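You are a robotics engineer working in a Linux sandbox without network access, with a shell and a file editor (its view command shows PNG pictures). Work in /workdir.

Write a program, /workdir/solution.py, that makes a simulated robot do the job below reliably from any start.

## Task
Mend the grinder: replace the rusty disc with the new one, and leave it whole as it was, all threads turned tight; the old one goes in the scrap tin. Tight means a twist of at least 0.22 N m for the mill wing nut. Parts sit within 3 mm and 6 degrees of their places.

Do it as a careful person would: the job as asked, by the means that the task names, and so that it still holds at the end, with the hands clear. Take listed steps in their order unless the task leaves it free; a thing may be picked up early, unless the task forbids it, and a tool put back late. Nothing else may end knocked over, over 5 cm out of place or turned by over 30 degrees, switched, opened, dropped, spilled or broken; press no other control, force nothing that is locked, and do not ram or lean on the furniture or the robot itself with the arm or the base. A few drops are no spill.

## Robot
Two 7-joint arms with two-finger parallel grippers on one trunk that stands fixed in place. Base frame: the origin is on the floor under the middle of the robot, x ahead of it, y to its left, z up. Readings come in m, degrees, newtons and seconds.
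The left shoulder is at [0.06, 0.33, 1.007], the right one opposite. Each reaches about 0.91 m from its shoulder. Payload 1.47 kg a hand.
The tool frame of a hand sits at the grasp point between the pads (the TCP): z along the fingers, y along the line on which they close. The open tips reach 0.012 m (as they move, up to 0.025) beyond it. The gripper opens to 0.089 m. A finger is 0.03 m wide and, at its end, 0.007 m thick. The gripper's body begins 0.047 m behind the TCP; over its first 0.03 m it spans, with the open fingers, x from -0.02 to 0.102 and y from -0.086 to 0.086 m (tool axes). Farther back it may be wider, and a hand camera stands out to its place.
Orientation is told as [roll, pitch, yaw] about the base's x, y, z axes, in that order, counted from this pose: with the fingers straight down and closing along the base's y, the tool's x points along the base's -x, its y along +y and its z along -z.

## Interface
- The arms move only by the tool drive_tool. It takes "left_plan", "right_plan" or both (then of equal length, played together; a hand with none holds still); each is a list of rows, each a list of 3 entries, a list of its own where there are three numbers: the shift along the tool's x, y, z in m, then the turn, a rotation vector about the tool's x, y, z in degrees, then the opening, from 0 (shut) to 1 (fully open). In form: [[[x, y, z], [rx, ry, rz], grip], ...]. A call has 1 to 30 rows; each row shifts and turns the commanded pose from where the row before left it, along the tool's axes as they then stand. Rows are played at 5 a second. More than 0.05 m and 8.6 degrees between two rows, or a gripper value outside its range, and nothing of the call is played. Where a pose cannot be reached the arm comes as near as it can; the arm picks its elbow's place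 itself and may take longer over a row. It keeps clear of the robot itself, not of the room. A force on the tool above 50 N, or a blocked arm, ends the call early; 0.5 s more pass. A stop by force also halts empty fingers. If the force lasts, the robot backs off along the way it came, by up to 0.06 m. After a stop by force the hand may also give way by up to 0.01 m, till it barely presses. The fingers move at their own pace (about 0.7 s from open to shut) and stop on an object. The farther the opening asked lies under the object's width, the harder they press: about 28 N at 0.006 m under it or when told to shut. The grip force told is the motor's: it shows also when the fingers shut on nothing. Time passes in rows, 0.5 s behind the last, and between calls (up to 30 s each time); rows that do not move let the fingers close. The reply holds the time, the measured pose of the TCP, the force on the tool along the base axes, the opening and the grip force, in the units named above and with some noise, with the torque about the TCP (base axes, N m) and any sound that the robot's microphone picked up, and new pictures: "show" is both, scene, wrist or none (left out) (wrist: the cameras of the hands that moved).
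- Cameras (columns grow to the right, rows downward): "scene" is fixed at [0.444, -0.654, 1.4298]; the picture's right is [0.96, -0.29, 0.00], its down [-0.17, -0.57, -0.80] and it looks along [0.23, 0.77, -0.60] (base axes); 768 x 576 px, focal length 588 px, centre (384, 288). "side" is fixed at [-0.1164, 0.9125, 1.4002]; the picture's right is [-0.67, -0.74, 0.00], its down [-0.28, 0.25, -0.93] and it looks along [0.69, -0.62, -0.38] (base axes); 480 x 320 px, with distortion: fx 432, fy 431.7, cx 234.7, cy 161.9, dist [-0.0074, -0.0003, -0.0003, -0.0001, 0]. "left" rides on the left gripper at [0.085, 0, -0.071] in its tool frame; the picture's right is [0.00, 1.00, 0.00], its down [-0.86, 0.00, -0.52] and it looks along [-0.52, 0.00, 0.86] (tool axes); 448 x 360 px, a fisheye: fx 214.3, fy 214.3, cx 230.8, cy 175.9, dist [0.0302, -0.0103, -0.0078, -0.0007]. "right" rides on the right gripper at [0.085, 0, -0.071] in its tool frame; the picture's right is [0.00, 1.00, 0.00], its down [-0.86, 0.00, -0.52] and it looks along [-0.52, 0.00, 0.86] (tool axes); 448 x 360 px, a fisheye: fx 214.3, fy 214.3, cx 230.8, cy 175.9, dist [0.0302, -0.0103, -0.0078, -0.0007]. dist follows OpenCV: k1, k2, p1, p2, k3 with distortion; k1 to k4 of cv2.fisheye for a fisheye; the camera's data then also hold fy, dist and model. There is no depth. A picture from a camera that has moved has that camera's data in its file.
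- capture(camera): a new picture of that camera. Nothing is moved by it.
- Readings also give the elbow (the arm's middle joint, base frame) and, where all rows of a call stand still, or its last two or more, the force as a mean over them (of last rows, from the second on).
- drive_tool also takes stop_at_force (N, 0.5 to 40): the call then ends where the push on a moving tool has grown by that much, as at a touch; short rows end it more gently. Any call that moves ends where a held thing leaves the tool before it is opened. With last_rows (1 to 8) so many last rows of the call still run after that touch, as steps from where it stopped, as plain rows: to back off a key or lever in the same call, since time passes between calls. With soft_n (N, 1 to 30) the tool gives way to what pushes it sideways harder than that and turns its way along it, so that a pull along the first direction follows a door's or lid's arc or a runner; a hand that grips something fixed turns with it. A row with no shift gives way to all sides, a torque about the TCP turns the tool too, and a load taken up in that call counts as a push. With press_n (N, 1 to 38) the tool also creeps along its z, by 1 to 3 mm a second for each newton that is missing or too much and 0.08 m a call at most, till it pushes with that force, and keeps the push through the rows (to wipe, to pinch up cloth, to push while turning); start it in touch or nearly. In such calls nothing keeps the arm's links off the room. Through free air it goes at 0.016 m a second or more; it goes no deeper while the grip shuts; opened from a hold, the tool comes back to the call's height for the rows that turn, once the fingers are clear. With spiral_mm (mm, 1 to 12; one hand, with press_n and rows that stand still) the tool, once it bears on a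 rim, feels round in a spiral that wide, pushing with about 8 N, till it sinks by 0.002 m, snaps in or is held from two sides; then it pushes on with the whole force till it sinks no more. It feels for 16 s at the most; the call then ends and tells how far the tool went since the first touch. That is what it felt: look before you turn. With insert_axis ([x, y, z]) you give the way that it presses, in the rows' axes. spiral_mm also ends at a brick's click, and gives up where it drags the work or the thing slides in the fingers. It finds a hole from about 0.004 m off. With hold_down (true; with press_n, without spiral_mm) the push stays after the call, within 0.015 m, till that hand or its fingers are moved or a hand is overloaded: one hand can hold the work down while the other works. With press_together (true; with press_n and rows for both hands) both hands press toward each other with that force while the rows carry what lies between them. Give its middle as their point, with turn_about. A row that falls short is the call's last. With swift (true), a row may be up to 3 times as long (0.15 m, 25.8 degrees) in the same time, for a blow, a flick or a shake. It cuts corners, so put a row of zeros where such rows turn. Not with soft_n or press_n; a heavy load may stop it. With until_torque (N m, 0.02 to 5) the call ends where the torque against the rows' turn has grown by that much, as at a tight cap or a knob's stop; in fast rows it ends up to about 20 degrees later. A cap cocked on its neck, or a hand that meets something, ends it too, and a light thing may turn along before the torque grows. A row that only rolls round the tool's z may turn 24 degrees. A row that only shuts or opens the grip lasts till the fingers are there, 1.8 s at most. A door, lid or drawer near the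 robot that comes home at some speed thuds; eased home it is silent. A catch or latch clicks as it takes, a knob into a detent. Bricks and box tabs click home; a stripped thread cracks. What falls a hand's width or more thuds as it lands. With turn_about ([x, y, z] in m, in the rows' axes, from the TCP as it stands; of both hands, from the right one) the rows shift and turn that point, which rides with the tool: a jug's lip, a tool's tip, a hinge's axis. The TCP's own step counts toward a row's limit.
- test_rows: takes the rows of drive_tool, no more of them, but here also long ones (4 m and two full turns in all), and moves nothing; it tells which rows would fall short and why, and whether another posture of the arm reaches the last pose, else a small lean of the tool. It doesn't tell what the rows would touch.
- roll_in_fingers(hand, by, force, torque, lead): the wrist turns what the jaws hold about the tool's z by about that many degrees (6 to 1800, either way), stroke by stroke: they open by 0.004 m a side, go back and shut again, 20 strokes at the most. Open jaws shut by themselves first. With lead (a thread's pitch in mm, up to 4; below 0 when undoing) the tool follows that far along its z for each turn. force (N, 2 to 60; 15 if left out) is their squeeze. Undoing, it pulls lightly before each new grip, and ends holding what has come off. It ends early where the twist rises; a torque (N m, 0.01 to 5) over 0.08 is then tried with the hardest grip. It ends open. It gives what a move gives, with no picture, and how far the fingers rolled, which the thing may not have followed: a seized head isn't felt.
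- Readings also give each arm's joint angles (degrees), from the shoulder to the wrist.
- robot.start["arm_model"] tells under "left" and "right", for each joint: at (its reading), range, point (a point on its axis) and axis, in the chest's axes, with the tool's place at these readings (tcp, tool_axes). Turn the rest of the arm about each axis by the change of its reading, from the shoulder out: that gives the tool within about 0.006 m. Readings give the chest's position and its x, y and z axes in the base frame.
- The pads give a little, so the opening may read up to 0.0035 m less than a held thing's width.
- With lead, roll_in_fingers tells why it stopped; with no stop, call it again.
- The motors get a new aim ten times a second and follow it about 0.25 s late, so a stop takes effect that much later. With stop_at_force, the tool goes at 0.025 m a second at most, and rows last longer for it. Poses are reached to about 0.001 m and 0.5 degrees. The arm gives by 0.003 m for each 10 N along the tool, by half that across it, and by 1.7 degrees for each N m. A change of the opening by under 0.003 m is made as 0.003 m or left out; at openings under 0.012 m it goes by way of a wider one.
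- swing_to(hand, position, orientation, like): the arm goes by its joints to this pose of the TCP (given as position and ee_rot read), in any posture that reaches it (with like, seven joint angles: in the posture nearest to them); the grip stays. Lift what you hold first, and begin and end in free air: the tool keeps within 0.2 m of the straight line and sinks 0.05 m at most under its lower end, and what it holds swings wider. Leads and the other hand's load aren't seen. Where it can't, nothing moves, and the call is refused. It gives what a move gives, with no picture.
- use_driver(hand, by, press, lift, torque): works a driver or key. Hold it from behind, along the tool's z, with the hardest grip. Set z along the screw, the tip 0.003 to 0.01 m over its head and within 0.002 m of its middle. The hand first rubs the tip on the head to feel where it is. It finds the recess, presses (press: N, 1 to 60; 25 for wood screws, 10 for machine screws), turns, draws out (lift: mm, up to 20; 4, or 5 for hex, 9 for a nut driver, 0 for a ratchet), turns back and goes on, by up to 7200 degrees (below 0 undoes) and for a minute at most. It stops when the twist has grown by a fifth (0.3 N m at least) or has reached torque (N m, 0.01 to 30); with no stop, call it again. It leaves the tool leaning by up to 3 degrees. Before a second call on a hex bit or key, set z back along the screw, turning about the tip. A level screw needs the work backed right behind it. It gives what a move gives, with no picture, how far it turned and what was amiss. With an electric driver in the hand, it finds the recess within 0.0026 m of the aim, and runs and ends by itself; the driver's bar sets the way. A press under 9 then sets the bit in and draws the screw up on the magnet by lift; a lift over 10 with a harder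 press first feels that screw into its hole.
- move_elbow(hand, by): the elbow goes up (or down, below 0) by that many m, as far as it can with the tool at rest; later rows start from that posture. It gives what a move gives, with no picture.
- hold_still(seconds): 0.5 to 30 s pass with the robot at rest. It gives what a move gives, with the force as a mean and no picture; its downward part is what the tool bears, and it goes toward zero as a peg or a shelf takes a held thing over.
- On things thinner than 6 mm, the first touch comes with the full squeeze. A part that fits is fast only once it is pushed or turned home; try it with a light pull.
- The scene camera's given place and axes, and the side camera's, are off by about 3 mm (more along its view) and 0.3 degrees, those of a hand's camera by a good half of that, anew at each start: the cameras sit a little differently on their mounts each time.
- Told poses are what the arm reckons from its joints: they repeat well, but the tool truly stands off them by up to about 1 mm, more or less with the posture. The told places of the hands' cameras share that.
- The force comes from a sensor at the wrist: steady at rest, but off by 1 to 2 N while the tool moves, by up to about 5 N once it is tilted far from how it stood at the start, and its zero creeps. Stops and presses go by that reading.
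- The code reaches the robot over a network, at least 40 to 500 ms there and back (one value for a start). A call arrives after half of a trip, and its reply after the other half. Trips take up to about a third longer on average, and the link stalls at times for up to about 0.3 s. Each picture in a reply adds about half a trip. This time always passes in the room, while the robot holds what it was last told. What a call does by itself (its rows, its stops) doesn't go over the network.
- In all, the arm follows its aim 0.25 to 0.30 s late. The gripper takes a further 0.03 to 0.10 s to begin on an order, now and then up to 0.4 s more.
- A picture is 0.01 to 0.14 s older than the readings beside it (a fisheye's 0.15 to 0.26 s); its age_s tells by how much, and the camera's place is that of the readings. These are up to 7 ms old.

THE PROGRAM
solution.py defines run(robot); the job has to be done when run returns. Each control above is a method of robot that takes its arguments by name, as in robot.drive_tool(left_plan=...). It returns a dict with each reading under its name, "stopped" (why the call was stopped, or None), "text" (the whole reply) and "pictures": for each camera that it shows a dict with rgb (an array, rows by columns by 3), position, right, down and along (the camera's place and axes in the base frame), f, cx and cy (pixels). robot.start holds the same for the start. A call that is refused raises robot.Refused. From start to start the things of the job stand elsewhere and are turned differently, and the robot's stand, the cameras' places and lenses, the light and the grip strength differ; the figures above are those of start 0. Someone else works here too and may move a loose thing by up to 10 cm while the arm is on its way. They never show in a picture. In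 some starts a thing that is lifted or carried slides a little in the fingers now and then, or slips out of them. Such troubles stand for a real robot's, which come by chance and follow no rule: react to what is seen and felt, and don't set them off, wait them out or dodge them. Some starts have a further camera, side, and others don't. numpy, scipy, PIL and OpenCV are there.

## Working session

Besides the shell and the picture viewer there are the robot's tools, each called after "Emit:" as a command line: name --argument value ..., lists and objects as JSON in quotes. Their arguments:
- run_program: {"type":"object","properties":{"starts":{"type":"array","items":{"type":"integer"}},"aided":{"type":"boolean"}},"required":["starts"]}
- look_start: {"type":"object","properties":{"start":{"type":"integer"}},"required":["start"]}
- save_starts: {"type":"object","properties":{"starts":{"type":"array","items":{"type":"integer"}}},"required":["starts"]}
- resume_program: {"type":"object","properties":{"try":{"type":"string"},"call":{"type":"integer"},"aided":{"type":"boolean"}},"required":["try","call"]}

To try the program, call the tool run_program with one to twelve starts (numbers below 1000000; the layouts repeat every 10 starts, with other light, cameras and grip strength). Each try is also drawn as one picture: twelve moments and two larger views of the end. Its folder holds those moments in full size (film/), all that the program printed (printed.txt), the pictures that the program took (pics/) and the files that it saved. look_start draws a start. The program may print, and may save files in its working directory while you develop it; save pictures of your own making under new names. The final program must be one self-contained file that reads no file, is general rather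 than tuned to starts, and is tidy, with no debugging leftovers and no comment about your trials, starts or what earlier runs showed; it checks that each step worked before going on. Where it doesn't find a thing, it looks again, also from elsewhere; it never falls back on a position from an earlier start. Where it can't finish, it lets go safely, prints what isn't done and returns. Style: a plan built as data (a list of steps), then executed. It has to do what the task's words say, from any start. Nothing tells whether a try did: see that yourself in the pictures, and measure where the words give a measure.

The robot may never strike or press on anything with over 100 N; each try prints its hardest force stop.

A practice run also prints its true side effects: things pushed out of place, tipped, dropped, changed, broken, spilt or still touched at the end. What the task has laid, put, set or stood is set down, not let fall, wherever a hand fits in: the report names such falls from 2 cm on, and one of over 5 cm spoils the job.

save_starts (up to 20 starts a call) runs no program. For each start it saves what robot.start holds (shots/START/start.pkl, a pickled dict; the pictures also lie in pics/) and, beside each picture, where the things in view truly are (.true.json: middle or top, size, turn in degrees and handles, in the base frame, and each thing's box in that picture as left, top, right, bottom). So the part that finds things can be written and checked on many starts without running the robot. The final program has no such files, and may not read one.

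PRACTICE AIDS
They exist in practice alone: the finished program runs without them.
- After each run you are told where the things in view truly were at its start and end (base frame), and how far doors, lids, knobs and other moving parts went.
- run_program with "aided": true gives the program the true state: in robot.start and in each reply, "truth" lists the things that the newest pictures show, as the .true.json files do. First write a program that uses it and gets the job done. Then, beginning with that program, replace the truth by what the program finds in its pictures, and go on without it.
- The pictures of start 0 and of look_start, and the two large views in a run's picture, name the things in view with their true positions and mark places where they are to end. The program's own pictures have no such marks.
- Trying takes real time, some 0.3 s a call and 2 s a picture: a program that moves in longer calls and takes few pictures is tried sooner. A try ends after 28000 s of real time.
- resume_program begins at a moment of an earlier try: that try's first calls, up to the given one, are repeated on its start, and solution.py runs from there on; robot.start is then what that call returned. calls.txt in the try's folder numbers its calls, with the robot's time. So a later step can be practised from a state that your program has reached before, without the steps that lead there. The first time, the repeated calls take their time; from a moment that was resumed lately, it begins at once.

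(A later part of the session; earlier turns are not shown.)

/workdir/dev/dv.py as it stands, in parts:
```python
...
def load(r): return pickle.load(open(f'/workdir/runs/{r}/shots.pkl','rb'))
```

View /workdir/dev/m.png

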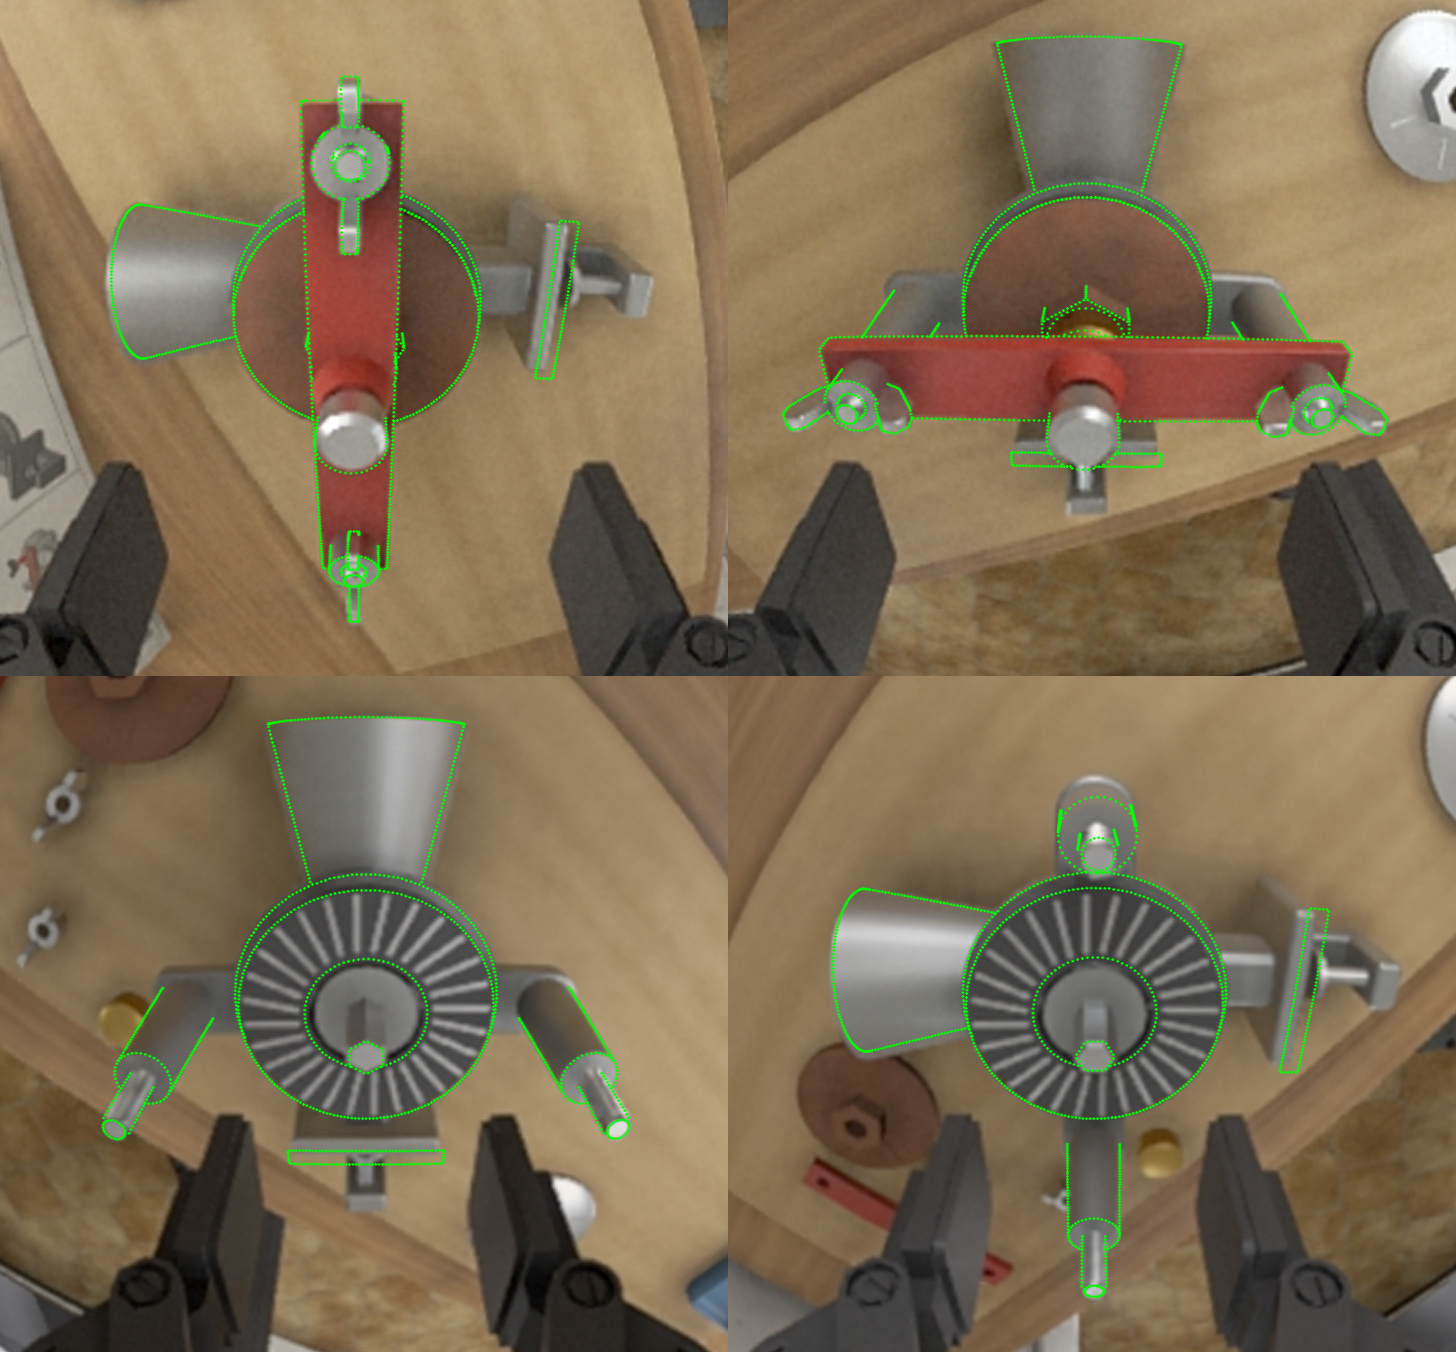

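```bash
cd /workdir; ls; ls dev runs; cat dev/lib0.py
```

```text
dev
pics
runs
shots
solution.py
start0
dev:
cam.py
dv.py
e1.py
e2.py
e3.py
e4.py
e5.py
e6.py
e7.py
last.sh
lib0.py
m.png
m2.png
mont.py
sheet.py
sheet0.png
sheet1.png
v1.py
v2.py
v3.py
vis.py
z.png

runs:
002_start0
003_start0
004_start0
005_start0
006_start0
007_start0
008_start0
009_start20
009_start21
009_start22
009_start23
009_start24
009_start25
009_start26
009_start27
009_start28
009_start29
import numpy as np, cv2, pickle, re
from scipy.spatial.transform import Rotation as Rot
np.set_printoptions(suppress=True,linewidth=200)
LOG=open('log.txt','w')
def log(*a): print(*a,file=LOG,flush=True)
R0=np.diag([-1.,1.,-1.])
SH={'left':np.array([.06,.33,1.007]),'right':np.array([.06,-.33,1.007])}
def rz(d): return Rot.from_euler('z',d,degrees=True).as_matrix()
def ori(yaw,lean=(0,0)):
    return Rot.from_rotvec([lean[1],-lean[0],0],degrees=True).as_matrix()@rz(yaw)@R0
def split(R):
    z=R[:,2]; h=np.hypot(z[0],z[1]); a=np.degrees(np.arctan2(h,-z[2]))
    lean=z[:2]/max(h,1e-9)*a
    M=Rot.from_rotvec([lean[1],-lean[0],0],degrees=True).as_matrix().T@R@R0
    return np.degrees(np.arctan2(M[1,0],M[0,0])),lean
class Arm:
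    def __init__(s,robot,hand):
        s.robot=robot;s.hand=hand;s.take(robot.start);s.sync()
        s.grip=min(1,s.width/.089) if robot.start[hand+'_grip_force']<3 else max(0,s.width-.007)/.089
    def sync(s): s.cp,s.cyaw,s.clean=s.p.copy(),s.yaw,s.lean.copy()
    def take(s,r):
        h=s.hand;s.r=r
        s.p=np.array(r[h+'_position']);s.R=Rot.from_euler('xyz',r[h+'_ee_rot'],degrees=True).as_matrix()@R0
        s.q=np.array(r[h+'_joint angles']);s.width=r[h+'_width'];s.F=np.array(r[h+'_wrist_force']);s.T=np.array(r[h+'_wrist_torque'])
        y,s.lean=split(s.R)
        g=(s.q[6]+180) if h=='left' else -(s.q[6]+180)
        s.yaw=y+360*round((g-y)/360)
        return r
    def say(s,tag):
        log(tag,'p',s.p,'y',round(s.yaw,1),'e',np.round((s.p-s.cp)*1000,1),round(s.yaw-s.cyaw,1),np.round(s.lean-s.clean,1),'F',s.F,'T',s.T,'w',s.width,s.r[s.hand+'_grip_force'],'t',s.r['t'],(s.r['stopped'] or '')[:90],[l for l in s.r['text'].split('\n') if 'sound' in l or 'heard' in l] or '')
    def path(s,p,yaw,lean,step=.04,ang=8,n=None):
        p=np.array(p,float);lean=np.array(lean,float)
        n=n or max(1,int(np.ceil(max(np.linalg.norm(p-s.cp)/step,np.hypot(yaw-s.cyaw,np.linalg.norm(lean-s.clean))/ang))))
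        return [(s.cp+u*(p-s.cp),s.cyaw+u*(yaw-s.cyaw),s.clean+u*(lean-s.clean),s.grip) for u in np.arange(1,n+1)/n]
    def rows(s,way):
        out=[];P,R=s.cp,ori(s.cyaw,s.clean)
        for P2,y,l,g in way:
            R2=ori(y,l)
            out.append([(R.T@(P2-P)).tolist(),Rot.from_matrix(R.T@R2).as_rotvec(degrees=True).tolist(),float(g)]);P,R=P2,R2
        return out
    def play(s,way,tag='go',**k):
        for i in range(0,len(way),30):
            w=way[i:i+30];prev=(s.cp,s.cyaw,s.clean)
            r=s.take(s.robot.drive_tool(**{s.hand+'_plan':s.rows(w)},**k))
            s.cp,s.cyaw,s.clean=np.array(w[-1][0]),w[-1][1],np.array(w[-1][2]);s.grip=w[-1][3]
            if r['stopped'] or 'press_n' in k or 'soft_n' in k:
                a=np.array(w[-1][0])-prev[0]
                if np.linalg.norm(a)>1e-6 and 'stop_at_force' in k:
                    u=a@(s.p-prev[0])/(a@a);s.cp=prev[0]+u*a;s.cyaw=prev[1]+u*(s.cyaw-prev[1]);s.clean=prev[2]+u*(s.clean-prev[2])
                else: s.sync()
                if r['stopped']: break
        s.say(tag)
        e=s.p-s.cp-s.F*[.00015,.00015,.0003]
        if np.linalg.norm(e)>.006: raise RuntimeError('short')
        s.cp=s.cp+.4*e;s.cyaw+=.3*(s.yaw-s.cyaw);s.clean=s.clean+.3*(s.lean-s.clean)
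        return r
    def go(s,p,yaw=None,lean=None,step=.04,ang=8,n=None,**k):
        yaw=s.cyaw if yaw is None else yaw;lean=(0,0) if lean is None else lean
        return s.play(s.path(p,yaw,lean,step,ang,n=n),**k)
    def jaw(s,w,n=1):
        return s.play([(s.cp,s.cyaw,s.clean,float(np.clip(w/.089,0,1)))]*n,'jaw')
SHOTS=[]
def snap(robot,cam,tag=''):
    r=robot.capture(camera=cam);p=dict(r['pictures'][cam]);p['tag']=tag;p['cam']=cam;p['truth']=r.get('truth')
    SHOTS.append(p);pickle.dump(SHOTS,open('shots.pkl','wb'));return p
def things(r,name): 
    return [x for x in r['truth'] if x['name']==name]
def tr(p,*names):
    log('   TRUTH',[(x['name'][-8:],x.get('centre'),x.get('yaw'),x.get('tilt')) for x in p['truth'] if any(n in x['name'] for n in names)])
```

```bash
cd /workdir; cat dev/vis.py; cat dev/dv.py dev/v3.py dev/cam.py dev/mont.py
```

```text
import cv2
import numpy as np
from scipy.spatial.transform import Rotation

MM = 0.001


# ---------------------------------------------------------------- geometry

def turn(rotvec):
    """Rotation matrix of a rotation vector in degrees."""
    return Rotation.from_rotvec(np.asarray(rotvec, float), degrees=True).as_matrix()


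def unit(v):
    v = np.asarray(v, float)
    return v / np.maximum(np.linalg.norm(v, axis=-1, keepdims=True), 1e-12)


def heading(deg):
    return np.array([np.cos(np.radians(deg)), np.sin(np.radians(deg)), 0.0])


def bearing(v):
    return float(np.degrees(np.arctan2(v[1], v[0])))


def wrap(deg, period=360.0):
    return (deg + period / 2) % period - period / 2


class Pose:
    """A rigid placement; a * b puts b into a's frame."""

    def __init__(self, p=(0, 0, 0), R=None, yaw=0.0):
        self.p = np.array(p, float)
        self.R = turn([0, 0, yaw]) if R is None else R

    def __mul__(self, other):
        return Pose(self.p + self.R @ other.p, self.R @ other.R)

    def inverse(self):
        return Pose(-self.R.T @ self.p, self.R.T)

    def put(self, points):
        return np.asarray(points, float) @ self.R.T + self.p

    def moved(self, shift=(0, 0, 0), rotvec=(0, 0, 0)):
        return Pose(self.p + shift, turn(rotvec) @ self.R)

    @property
    def yaw(self):
        return bearing(self.R[:, 0])

    @property
    def tilt(self):
        return float(np.degrees(np.arccos(np.clip(self.R[2, 2], -1, 1))))


# ------------------------------------------------- shapes of the parts (mm)

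def circle(r, z, x=0.0, n=40):
    a = 2 * np.pi * (np.arange(n) + 0.5) / n
    return np.stack([x + r * np.cos(a), r * np.sin(a), np.full(n, float(z))], 1)


def hexagon(flats, z):
    return circle(flats / np.sqrt(3), z, n=6)


def oblong(x0, x1, y0, y1, z):
    return np.array([[x0, y0, z], [x1, y0, z], [x1, y1, z], [x0, y1, z]], float)


class Shape:
    """Convex solids, and points on those of their edges that show well in a picture."""

    def __init__(self, spacing=1.5):
        self.spacing = spacing * MM
        self.solids = []
        self.edges = np.zeros((0, 13))
        self.keys = []

    def line(self, a, b, normal1, normal2, crease, key):
        n = max(1, round(np.linalg.norm(b - a) / self.spacing))
        points = a + np.outer((np.arange(n) + 0.5) / n, b - a)
        rest = np.r_[unit(b - a), normal1, normal2, crease]
        self.edges = np.vstack([self.edges, np.hstack([points, np.tile(rest, (n, 1))])])
        self.keys += [key] * n

    def solid(self, low, high, show="", key=""):
        """Add the hull of two outlines. show: t, b, s for the contour of top, bottom and sides; T, S for all of it."""
        low, high = low * MM, high * MM
        middle = (low.mean(0) + high.mean(0)) / 2
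        up = unit(high.mean(0) - low.mean(0))
        low2, high2 = np.roll(low, -1, 0), np.roll(high, -1, 0)
        sides = unit(np.cross(low2 - low, high - low))
        sides *= np.sign(((low - middle) * sides).sum(1))[:, None]
        normals = np.vstack([sides, up, -up])
        self.solids.append((normals, np.r_[(sides * low).sum(1), up @ high[0], -up @ low[0]]))
        for i, side in enumerate(sides):
            if "t" in show.lower():
                self.line(high[i], high2[i], side, up, "T" in show, key + ".t")
            if "b" in show:
                self.line(low[i], low2[i], side, -up, False, key + ".b")
            if "s" in show.lower():
                self.line(low[i], high[i], side, sides[i - 1], "S" in show, key + ".s")
        return self

    def mark(self, outline, key=""):
        """Add an outline that lies in an upward face, as the rim of a hole does."""
        for a, b in zip(outline * MM, np.roll(outline, -1, 0) * MM):
            self.line(a, b, (0, 0, 1), (0, 0, 1), True, key + ".m")
        return self

    def hides(self, points, eye):
        """Which of the points this shape hides from the eye (both in its own frame)."""
        hidden = np.zeros(len(points), bool)
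        for normals, offsets in self.solids:
            start = points @ normals.T - offsets + 0.3 * MM
            slope = (eye - points) @ normals.T
            with np.errstate(divide="ignore", invalid="ignore"):
                cross = -start / slope
            enter = np.where(slope < 0, cross, 0).max(1)
            leave = np.where(slope >= 0, cross, 1).min(1)
            hidden |= np.maximum(enter, 0) < np.minimum(leave, 1)
        return hidden


STUD_X = 66.0


def body_shape():
    s = Shape()
    s.solid(circle(47, 64), circle(47, 70), "T", "flange")
    s.solid(circle(44, 70), circle(44, 79), "T", "ring")
    s.mark(circle(21, 79), "ringin")
    s.solid(circle(27, 0), circle(27, 64))
    s.solid(hexagon(12, 79), hexagon(12, 105))
    s.solid(hexagon(12, 105), hexagon(10, 106), "T", "shaft")
    for x in (-STUD_X, STUD_X):
        s.solid(circle(11, 68, x), circle(9, 118, x), "Ts", "post")
        s.solid(circle(4, 118, x, 24), circle(4, 141, x, 24), "s", "stud")
        s.solid(circle(4, 141, x, 24), circle(3.2, 142, x, 24), "T", "studtop")
    lying = [0, 2, 1]
    s.solid(circle(20, 30)[:, lying] + [0, 0, 35], circle(35, 97)[:, lying] + [0, 0, 35], "ts", "hopper")
    s.solid(oblong(-35, 35, -85, -77, 0), oblong(-35, 35, -85, -77, 60), "T", "plate")
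    s.solid(oblong(-11, 11, -132, -27, 0), oblong(-11, 11, -132, -27, 45))
    return s


def disc_shape():
    s = Shape()
    s.solid(circle(44, 0), circle(44, 4), "tb", "rim")
    s.solid(circle(44, 4), circle(17, 9))
    s.solid(hexagon(28, 9), hexagon(28, 21), "TS", "hub")
    return s.mark(hexagon(13, 21), "bore")


def cup_shape():
    return Shape().solid(circle(13, 0), circle(13, 16), "Tbs", "cup")


def yoke_shape():
    s = Shape()
    s.solid(oblong(-79, 79, -12, 12, 0), oblong(-79, 79, -12, 12, 8), "tbs", "bar")
    s.solid(circle(11, 8), circle(10, 18))
    s.solid(circle(9, 22), circle(9, 34), "ts", "knob")
    for x in (-STUD_X, STUD_X):
        s.mark(circle(4.8, 8, x, 24), "hole")
    return s


def nut_shape():
    s = Shape(1.0)
    s.solid(circle(8.5, 0), circle(8.5, 12), "Ts", "nut")
    s.mark(circle(4.3, 12, n=24), "nutbore")
    wing = np.array([[8, 2], [13, 5], [19, 15], [19, 19], [16, 22], [12, 21], [8, 13]], float)
    for side in (-1, 1):
        face = np.stack([side * wing[:, 0], np.zeros(len(wing)), wing[:, 1]], 1)
        s.solid(face - [0, 1.6, 0], face + [0, 1.6, 0], "tbs", "wing")
    return s


def tip_length(width):
    """How far the finger tips stand beyond the TCP at this opening."""
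    return MM * np.interp(width / MM, [0, 17, 35, 45, 55, 70, 89], [24.2, 24.9, 24.4, 23.4, 21.8, 18.3, 12.1])


def hand_shape(width):
    s, gap, tip = Shape(), width / MM / 2, tip_length(width) / MM
    for side in (-1, 1):
        for x, y0, y1, z0, z1 in ((16.5, -0.3, 9, tip - 45, tip + 1), (18, 4, 15, tip - 45, tip - 16),
                                  (20, 2, 45, -70, tip - 36)):
            a, b = side * (gap + y0), side * (gap + y1)
            s.solid(oblong(-x, x, a, b, z0), oblong(-x, x, a, b, z1))
    return s.solid(oblong(-40, 40, -90, 90, -80), oblong(-40, 40, -90, 90, -45))


# ---------------------------------------------------------------- pictures

class View:
    """A picture of a hand camera. mount corrects the camera's told place, in the tool's axes (mm, degrees)."""

    def __init__(self, picture, tool, width, mount):
        self.picture, self.tool, self.mount = picture, tool, mount
        self.hand = hand_shape(width)
        self.told = Pose(picture["position"], np.stack([picture[k] for k in ("right", "down", "along")], 1))
        self.rgb = picture["rgb"].astype(np.float32)
        r, g, b = cv2.split(cv2.GaussianBlur(self.rgb, (0, 0), 0.6) * np.float32(100 / self.rgb.mean()))
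        self.colour = cv2.merge([(r + g + b) / 6, r - g, g - b])

    @property
    def camera(self):
        return self.told.moved(self.tool.R @ self.mount[:3] * MM, self.tool.R @ self.mount[3:])

    def project(self, points):
        camera, pic = self.camera, self.picture
        d = (points - camera.p) @ camera.R
        r = np.hypot(d[..., 0], d[..., 1]) + 1e-12
        angle = np.arctan2(r, d[..., 2])
        scale = angle * np.polyval([*pic["dist"][3::-1], 1], np.minimum(angle, 1.3) ** 2) / r
        return d[..., :2] * scale[..., None] * (pic["f"], pic["fy"]) + (pic["cx"], pic["cy"])

    def inside(self, pixels, margin=6):
        size = np.array(self.rgb.shape[1::-1])
        return ((pixels > margin) & (pixels < size - margin)).all(-1) & (np.linalg.norm(pixels - size / 2, axis=-1) < 225)

    def sample(self, image, pixels):
        flat = pixels.reshape(-1, pixels.shape[-2], 2).astype(np.float32)
        values = cv2.remap(image, flat, None, cv2.INTER_LINEAR, borderMode=cv2.BORDER_REPLICATE)
        return values.reshape(*pixels.shape[:-1], -1)

    def edges(self, shape, pose, others=()):
        """The shape's edge points that show here: their indices and their normals in the picture."""
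        eye = self.camera.p
        e = shape.edges
        sight = pose.inverse().put(eye) - e[:, :3]
        front1, front2 = (sight * e[:, 6:9]).sum(1) > 0, (sight * e[:, 9:12]).sum(1) > 0
        index = np.flatnonzero((front1 != front2) | (front1 & (e[:, 12] > 0)))
        points = pose.put(e[index, :3])
        pixels = self.project(points)
        along = self.project(points + MM * e[index, 3:6] @ pose.R.T) - pixels
        seen = self.inside(pixels) & (np.linalg.norm(along, axis=1) > 0.12)
        for solid, at in ((shape, pose), (self.hand, self.tool), *others):
            back = at.inverse()
            seen &= ~solid.hides(back.put(points), back.put(eye))
        return index[seen], unit(along[seen, ::-1] * (1, -1))

    def nearest_edge(self, pixels, normals, reach):
        """Offset along each normal to the best colour edge within reach (pixels), and that edge's strength."""
        steps = np.arange(-reach - 1.5, reach + 1.51, 0.5)
        across = pixels[:, None] + steps[:, None] * normals[:, None]
        along = (normals[:, ::-1] * (1, -1))[:, None]
        profile = sum(self.sample(self.colour, across + k * along) for k in (-1, 0, 1)) / 3
        slope = np.linalg.norm(profile[:, 4:] - profile[:, :-4], axis=2)
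        left, mid, right, steps = slope[:, :-2], slope[:, 1:-1], slope[:, 2:], steps[3:-3]
        worth = np.where((mid >= left) & (mid > right), mid * np.exp(-(steps / reach) ** 2), 0)
        best = (np.arange(len(pixels)), worth.argmax(1))
        bend = np.maximum(2 * mid[best] - left[best] - right[best], 1e-6)
        offset = steps[best[1]] + np.clip(0.25 * (right[best] - left[best]) / bend, -0.25, 0.25)
        return offset, np.where(worth[best] > 0, mid[best], 0)


FLAT = (20, 20, 0, 0, 0, 20)
FREE_HEIGHT = (20, 20, 20, 0, 0, 20)
MOUNT_PLAY = (2, 2, 0, 0.2, 0.2, 0.2)


def fit(views, shapes, pose, play=FLAT, others=(), reaches=(5, 3, 2, 2), mount_play=(0,) * 6, trace=None):
    """Move a pose till the edges of the shapes [(shape, place in that pose)] lie on those in the views.

    play is how far the pose may be off (x, y, z in mm, turns in degrees; 0 holds it), mount_play the same for
    the camera's mount, which is corrected in place. Gives the pose and the share of edge points that were met.
    """
    spread = np.array([*play, *mount_play], float)
    free = np.flatnonzero(spread)
    mount, first_mount = views[0].mount, views[0].mount.copy()
    x, share = np.zeros(12), 0.0

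    def place(x):
        mount[:] = first_mount + x[6:]
        return pose.moved(x[:3] * MM, x[3:6])

    for reach in reaches:
        now, found = place(x), []
        solids = [(shape, now * at) for shape, at in shapes]
        for view in views:
            for k, (shape, at) in enumerate(shapes):
                index, normals = view.edges(*solids[k], [*solids[:k], *solids[k + 1:], *others])
                if len(index):
                    points = at.put(shape.edges[index, :3])
                    pixels = view.project(now.put(points))
                    offset, strength = view.nearest_edge(pixels, normals, reach)
                    found.append((view, points, normals, pixels + offset[:, None] * normals, strength, [shape.keys[i] for i in index]))
        if not found:
            break

        def misfit(x):
            now = place(x)
            return np.concatenate([((v.project(now.put(p)) - goal) * n).sum(1) for v, p, n, goal, *_ in found])

        strength = np.concatenate([f[4] for f in found])
        trust = strength ** 2 / (strength ** 2 + 10 ** 2)
        error = misfit(x)
        slopes = np.stack([(misfit(x + 0.05 * np.eye(12)[i]) - error) / 0.05 for i in free], 1)
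        step = np.zeros(len(free))
        for _ in range(8):
            weight = 0.3 * trust / (1 + ((error + slopes @ step) / (0.3 * reach)) ** 2) ** 2
            normal = slopes.T @ (weight[:, None] * slopes) + np.diag(spread[free] ** -2.0)
            step = -np.linalg.solve(normal, slopes.T @ (weight * error) + x[free] / spread[free] ** 2)
        x[free] += step
        share = float(np.mean((np.abs(error + slopes @ step) < 1) & (strength > 5)))
        if trace is not None:
            trace.update(found=found, error=error + slopes @ step, trust=trust, pose=place(x), cov=np.sqrt(np.diag(np.linalg.inv(normal))))
    return place(x), share
from vis import *
import pickle,sys
from cam import tile,gam,rect,grid
np.set_printoptions(suppress=True,linewidth=200,precision=2)
CR=np.array([[0,1,0],[-.8572,0,-.515],[-.515,0,.8572]]).T
def mkview(p,width,mount):
    Rc=np.stack([p[k] for k in('right','down','along')],1);R=Rc@CR.T
    u,_,vt=np.linalg.svd(R);R=u@vt
    return View(p,Pose(p['position']-R@[.085,0,-.071],R),width,mount)
def overlay(v,solids,sc=3,crop=(70,30,390,300),dots=True):
    im=cv2.resize(gam(v.picture['rgb'],.75),None,fx=sc,fy=sc,interpolation=cv2.INTER_CUBIC)
    for k,(s,at) in enumerate(solids):
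        i,n=v.edges(s,at,solids[:k]+solids[k+1:])
        if not len(i): continue
        px=v.project(at.put(s.edges[i,:3]))
        for q in px: cv2.circle(im,(int((q[0]+.5)*sc*4-2),int((q[1]+.5)*sc*4-2)),3,(0,255,0),-1,cv2.LINE_AA,2)
    return im[int(crop[1]*sc):int(crop[3]*sc),int(crop[0]*sc):int(crop[2]*sc)]
def Z(z,x=0,yaw=0): return Pose((x*MM,0,z*MM),yaw=yaw)
def load(r): return pickle.load(open(f'/workdir/runs/{r}/shots.pkl','rb'))
from dv import *
import time
B,D,C,Y,N=body_shape(),disc_shape(),cup_shape(),yoke_shape(),nut_shape()
full=[(B,Z(0)),(D,Z(79)),(C,Z(100)),(Y,Z(118)),(N,Z(126,66)),(N,Z(126,-66))]
for s in range(20,30):
    S=load(f'009_start{s}');m=np.zeros(6)
    t=[x for x in S[1]['truth'] if 'yoke' in x['name']][0]
    V=[mkview(p,.089,m) for p in S[1:4]];t0=time.time();tr={}
    P,sh=fit(V,full,Pose([*t['centre'][:2],.73],yaw=t['yaw']),FREE_HEIGHT,reaches=(6,4,3,2,2),mount_play=MOUNT_PLAY,trace=tr)
    print(s,(P.p-[*t['centre'][:2],.73])*1000,round(P.yaw-t['yaw'],2),round(sh,2),m,round(time.time()-t0,1))
    if s==26: a=[overlay(v,[(x,P*y) for x,y in full],2.6,(90,30,370,290)) for v in V[:2]]
S=load('008_start0');m=np.zeros(6);V=[mkview(p,.05,m) for p in S if p['tag']=='bare']
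P,sh=fit(V,full[:1],Pose([.708,.268,.73],yaw=-51),FREE_HEIGHT,reaches=(6,4,3,2,2),mount_play=MOUNT_PLAY);print(P.p,sh,m)
a+=[overlay(v,[(B,P)],2.6,(90,30,370,290)) for v in V[:2]]
tile(a,2)
import numpy as np,cv2,pickle
def project(pic,P):
    d=np.asarray(P,float)-pic['position']
    x,y,z=d@pic['right'],d@pic['down'],d@pic['along']
    k=pic.get('dist');fy=pic.get('fy',pic['f'])
    if pic.get('model')=='fisheye':
        r=np.hypot(x,y)+1e-12;t=np.arctan2(r,z);t2=t*t
        s=t*(1+t2*(k[0]+t2*(k[1]+t2*(k[2]+t2*k[3]))))/r
        u,v=x*s,y*s
    else:
        u,v=x/z,y/z
        if k is not None:
            r2=u*u+v*v;s=1+r2*(k[0]+r2*(k[1]+r2*k[4]))
            u,v=u*s+2*k[2]*u*v+k[3]*(r2+2*u*u),v*s+k[2]*(r2+2*v*v)+2*k[3]*u*v
    return np.stack([pic['cx']+pic['f']*u,pic['cy']+fy*v],-1)
def rect(pic,c,z,half,res,yaw=0,halfy=None):
    a=np.arange(-half,half+res/2,res);b=a if halfy is None else np.arange(-halfy,halfy+res/2,res)
    X,Y=np.meshgrid(a,-b);cs,sn=np.cos(np.radians(yaw)),np.sin(np.radians(yaw))
    P=np.stack([c[0]+cs*X-sn*Y,c[1]+sn*X+cs*Y,X*0+z],-1)
    uv=project(pic,P).astype(np.float32)
    return cv2.remap(pic['rgb'],uv[...,0],uv[...,1],cv2.INTER_CUBIC)
def grid(im,res,step=.005):
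    im=im.copy();h,w=im.shape[:2];n=step/res
    for i in range(-40,41):
        for j in range(-40,41):
            x,y=int(round(w//2+i*n)),int(round(h//2+j*n))
            if 0<=x<w and 0<=y<h: cv2.circle(im,(x,y),2 if i==j==0 else 1,(0,255,0),-1)
    return im
def tile(a,nc,f='/workdir/dev/m.png'):
    a=list(a)
    while len(a)%nc:a.append(a[0]*0)
    cv2.imwrite(f,np.vstack([np.hstack(a[r:r+nc]) for r in range(0,len(a),nc)])[:,:,::-1])
def gam(im,g=.7): return (255*(im/255.)**g).astype(np.uint8)
import sys,pickle,cv2,numpy as np
S=pickle.load(open(sys.argv[1],'rb'));sc=float(sys.argv[2]);nc=int(sys.argv[3])
idx=eval(sys.argv[4]) if len(sys.argv)>4 else range(len(S))
crop=eval(sys.argv[5]) if len(sys.argv)>5 else None
a=[]
for i in idx:
    im=S[i]['rgb']
    if im.shape[0]!=360: im=cv2.resize(im,(448,360))
    if crop: im=im[crop[1]:crop[3],crop[0]:crop[2]]
    im=cv2.resize(im,None,fx=sc,fy=sc,interpolation=cv2.INTER_CUBIC).copy()
    cv2.putText(im,f"{i} {S[i].get('tag','')}",(5,18),0,.55,(255,255,0),1);a.append(im)
while len(a)%nc:a.append(a[0]*0)
cv2.imwrite('/workdir/dev/m.png',np.vstack([np.hstack(a[r:r+nc]) for r in range(0,len(a),nc)])[:,:,::-1])
```

View /workdir/start0/pics/000_scene.png

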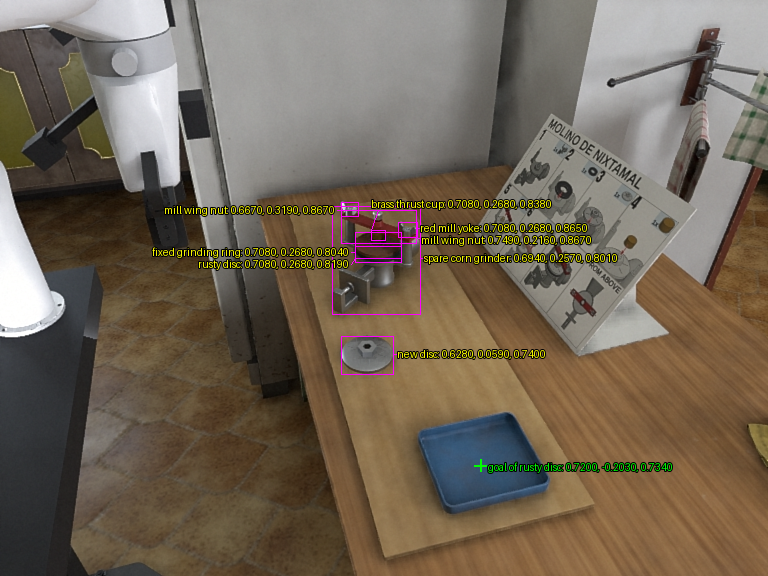

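```bash
cd /workdir; cat dev/e7.py; python - <<'E'
import pickle,glob
for r in ['002_start0','004_start0','005_start0','006_start0','007_start0','008_start0','009_start20']:
    try:
        S=pickle.load(open(f'runs/{r}/shots.pkl','rb'));print(r,[(i,p['tag'],round(float(p['position'][2]),3)) for i,p in enumerate(S)])
    except Exception as e: print(r,e)
E
cat shots/3/pics/000_scene.true.json | head -60; ls runs/009_start20 runs/009_start20/pics
```

```text
import time
def run(robot):
    t0=time.time()
    L=Arm(robot,'left');R=Arm(robot,'right')
    R.go([.36,-.38,1.08],-20)
    g=[t for t in robot.start['truth'] if 'yoke' in t['name']][0];c=np.array(g['centre']);gy=g['yaw']
    L.go([c[0]-.14,c[1]-.03,1.02],170,(25,0));s=snap(robot,'left','survey')
    y=gy+270
    L.go([c[0],c[1],.92],y-90)
    for k in range(3):
        L.play([(L.cp,L.cyaw+(y-90+90*k-L.cyaw)*u,L.clean,1) for u in (.25,.5,.75,1,1)]) if k else None
        snap(robot,'left','mill');log('q',L.q)
    d=np.array(things(s,'new disc')[0]['centre'])
    v=d[:2]-SH['left'][:2];r=np.linalg.norm(v);v/=r;a=np.degrees(np.arctan2(v[1],v[0]))
    p=d[:2]-v*max(0,r-.69)
    L.go([*p,.93],a+180);L.go([*p,.81]);snap(robot,'left','disc');log('q',L.q)
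    L.go([*p,.93]);L.go([.45,.35,1.0])
    t=np.array([x for x in robot.start['truth']+s['truth'] if x['name']=='scrap tin' and 'top' in x][0]['top'])
    v=t[:2]-SH['right'][:2];r=np.linalg.norm(v);v/=r;a=np.degrees(np.arctan2(v[1],v[0]))
    R.go([*(t[:2]-.05*v),.95],a-180,v*12);R.go([*(t[:2]-.04*v),.85],a-180,v*12);snap(robot,'right','tin');log('q',R.q)
    log('real',t0,time.time())
002_start0 [(0, '', 1.002), (1, '', 1.022), (2, '', 1.034), (3, '', 1.0), (4, '', 0.987), (5, '', 0.921), (6, '', 0.861), (7, '', 0.885)]
004_start0 [(0, '', 0.955), (1, '', 0.955), (2, '', 0.954), (3, '', 0.955), (4, '', 0.955), (5, '', 0.957), (6, '', 0.958), (7, '', 0.959), (8, '', 0.96), (9, '', 0.961)]
005_start0 [(0, 'k6', 0.96), (1, 'k8', 0.961), (2, 'k10', 0.962), (3, 'k12', 0.968), (4, 'off', 0.974), (5, 'off', 1.004), (6, 'laid', 0.829), (7, 'k14', 0.968), (8, 'off', 0.974), (9, 'off', 1.004), (10, 'laid', 0.829)]
006_start0 [(0, 'nuts off', 0.992), (1, 'nuts off', 0.992), (2, 'pre yoke', 0.944), (3, 'yoke held', 0.944), (4, 'yoke up', 0.999), (5, 'yoke laid', 0.871), (6, 'yoke off', 0.976), (7, 'yoke off', 0.976), (8, 'pre cup', 0.928), (9, 'cup held', 0.928), (10, 'cup up', 1.002), (11, 'cup laid', 0.871), (12, 'cup off', 0.976), (13, 'cup off', 0.977), (14, 'cup off', 0.942)]
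007_start0 [(0, 'old held', 0.918), (1, 'old up', 1.001), (2, 'old laid', 0.871), (3, 'bare', 0.977), (4, 'bare', 0.977), (5, 'new', 0.873), (6, 'new held', 0.841), (7, 'new over', 0.961), (8, 'new on', 0.976), (9, 'cup over', 0.954), (10, 'cup on', 0.977), (11, 'yoke over', 0.98), (12, 'yoke on', 0.995), (13, 'nut', 0.862), (14, 'nut over', 0.97), (15, 'nut on', 0.964)]
008_start0 [(0, 'old held', 0.918), (1, 'old up', 1.0), (2, 'bare', 0.977), (3, 'bare', 0.976), (4, 'new', 0.872), (5, 'new held', 0.838), (6, 'new over', 0.96), (7, 'new on', 0.976), (8, 'cup over', 0.947), (9, 'cup on', 0.976), (10, 'yoke over', 0.975), (11, 'yoke on', 0.991), (12, 'nut', 0.861), (13, 'nut over', 0.976), (14, 'nut on', 0.969), (15, 'k0', 0.97), (16, 'k1', 0.966), (17, 'k2', 0.966)]
009_start20 [(0, 'survey', 1.12), (1, 'mill', 0.992), (2, 'mill', 0.992), (3, 'mill', 0.991), (4, 'disc', 0.881), (5, 'tin', 0.938)]
{"time_s": 0.0, "things": [{"name": "spare corn grinder", "centre": [0.723, 0.168, 0.801], "size": [0.158, 0.229, 0.142], "yaw": -64.0, "tilt": 0, "foot_top_z": [0.73, 0.872], "box": [387, 179, 504, 288]}, {"name": "fixed grinding ring", "centre": [0.738, 0.176, 0.804], "size": [0.088, 0.088, 0.009], "yaw": -64.0, "tilt": 0, "foot_top_z": [0.8, 0.809], "box": [427, 229, 469, 249]}, {"name": "new disc", "centre": [0.578, -0.026, 0.74], "size": [0.088, 0.088, 0.021], "yaw": 106.0, "tilt": 0, "foot_top_z": [0.73, 0.751], "box": [347, 329, 400, 375]}, {"name": "brass thrust cup", "centre": [0.738, 0.176, 0.838], "size": [0.026, 0.026, 0.016], "yaw": -64.0, "tilt": 0, "foot_top_z": [0.83, 0.846], "box": [445, 213, 457, 225]}, {"name": "red mill yoke", "centre": [0.738, 0.176, 0.865], "size": [0.158, 0.024, 0.034], "yaw": -64.0, "tilt": 0, "foot_top_z": [0.848, 0.882], "box": [423, 184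, 487, 242]}, {"name": "mill wing nut", "centre": [0.709, 0.235, 0.867], "size": [0.038, 0.017, 0.022], "yaw": -64.0, "tilt": 0, "foot_top_z": [0.856, 0.878], "box": [426, 173, 440, 190]}, {"name": "mill wing nut", "centre": [0.768, 0.117, 0.867], "size": [0.038, 0.017, 0.022], "yaw": -64.0, "tilt": 0, "foot_top_z": [0.856, 0.878], "box": [470, 216, 486, 235]}, {"name": "rusty disc", "centre": [0.738, 0.176, 0.819], "size": [0.088, 0.088, 0.021], "yaw": -64.0, "tilt": 0, "foot_top_z": [0.809, 0.83], "box": [427, 210, 471, 246]}, {"name": "scrap tin", "top": [0.703, -0.248, 0.734], "size": [0.12, 0.14], "yaw": -92.0}]}runs/009_start20:
calls.txt
film
film.png
log.txt
pics
printed.txt
shots.pkl
solution.py

runs/009_start20/pics:
000_left.json
000_left.png
000_right.json
000_right.png
000_scene.json
000_scene.png
000_side.json
000_side.png
004_left.json
004_left.png
006_left.json
006_left.png
009_left.json
009_left.png
011_left.json
011_left.png
015_left.json
015_left.png
022_right.json
022_right.png
```

```bash
cd /workdir/dev; python v3.py
```

```text
20 [ 0.68 -1.46  1.61] -0.61 0.69 [ 0.75  0.14  0.    0.03 -0.02 -0.  ] 0.4
21 [ 0.54  0.5  -0.44] -0.06 0.68 [ 1.32  0.35  0.   -0.05 -0.03 -0.01] 0.4
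22 [-0.08  0.34  1.48] 0.15 0.64 [ 2.53 -1.73  0.    0.   -0.12  0.03] 0.4
23 [ 0.88  1.03 -1.52] 0.04 0.67 [ 0.77 -0.32  0.   -0.17 -0.07  0.01] 0.4
24 [-1.31  0.67  4.24] 0.15 0.64 [-1.06  1.75  0.    0.02 -0.11 -0.03] 0.3
25 [-0.11 -0.67  2.51] -0.16 0.68 [ 0.09 -0.32  0.   -0.06 -0.11  0.  ] 0.4
26 [ 0.44 -0.35 -0.15] -0.41 0.66 [-0.16  2.13  0.   -0.04 -0.11 -0.03] 0.4
27 [-1.22 -0.54  1.25] -0.59 0.64 [-0.94 -1.46  0.    0.01 -0.17  0.02] 0.4
28 [ 0.14 -0.35  1.34] -0.27 0.67 [-0.56  0.09  0.   -0.05  0.01 -0.  ] 0.4
29 [-0.6  -0.23 -0.66] -0.32 0.65 [-1.04  0.45  0.   -0.03 -0.06 -0.01] 0.4
[0.71 0.27 0.73] 0.5720101781170484 [ 0.65  0.45  0.   -0.09  0.01 -0.01]
```

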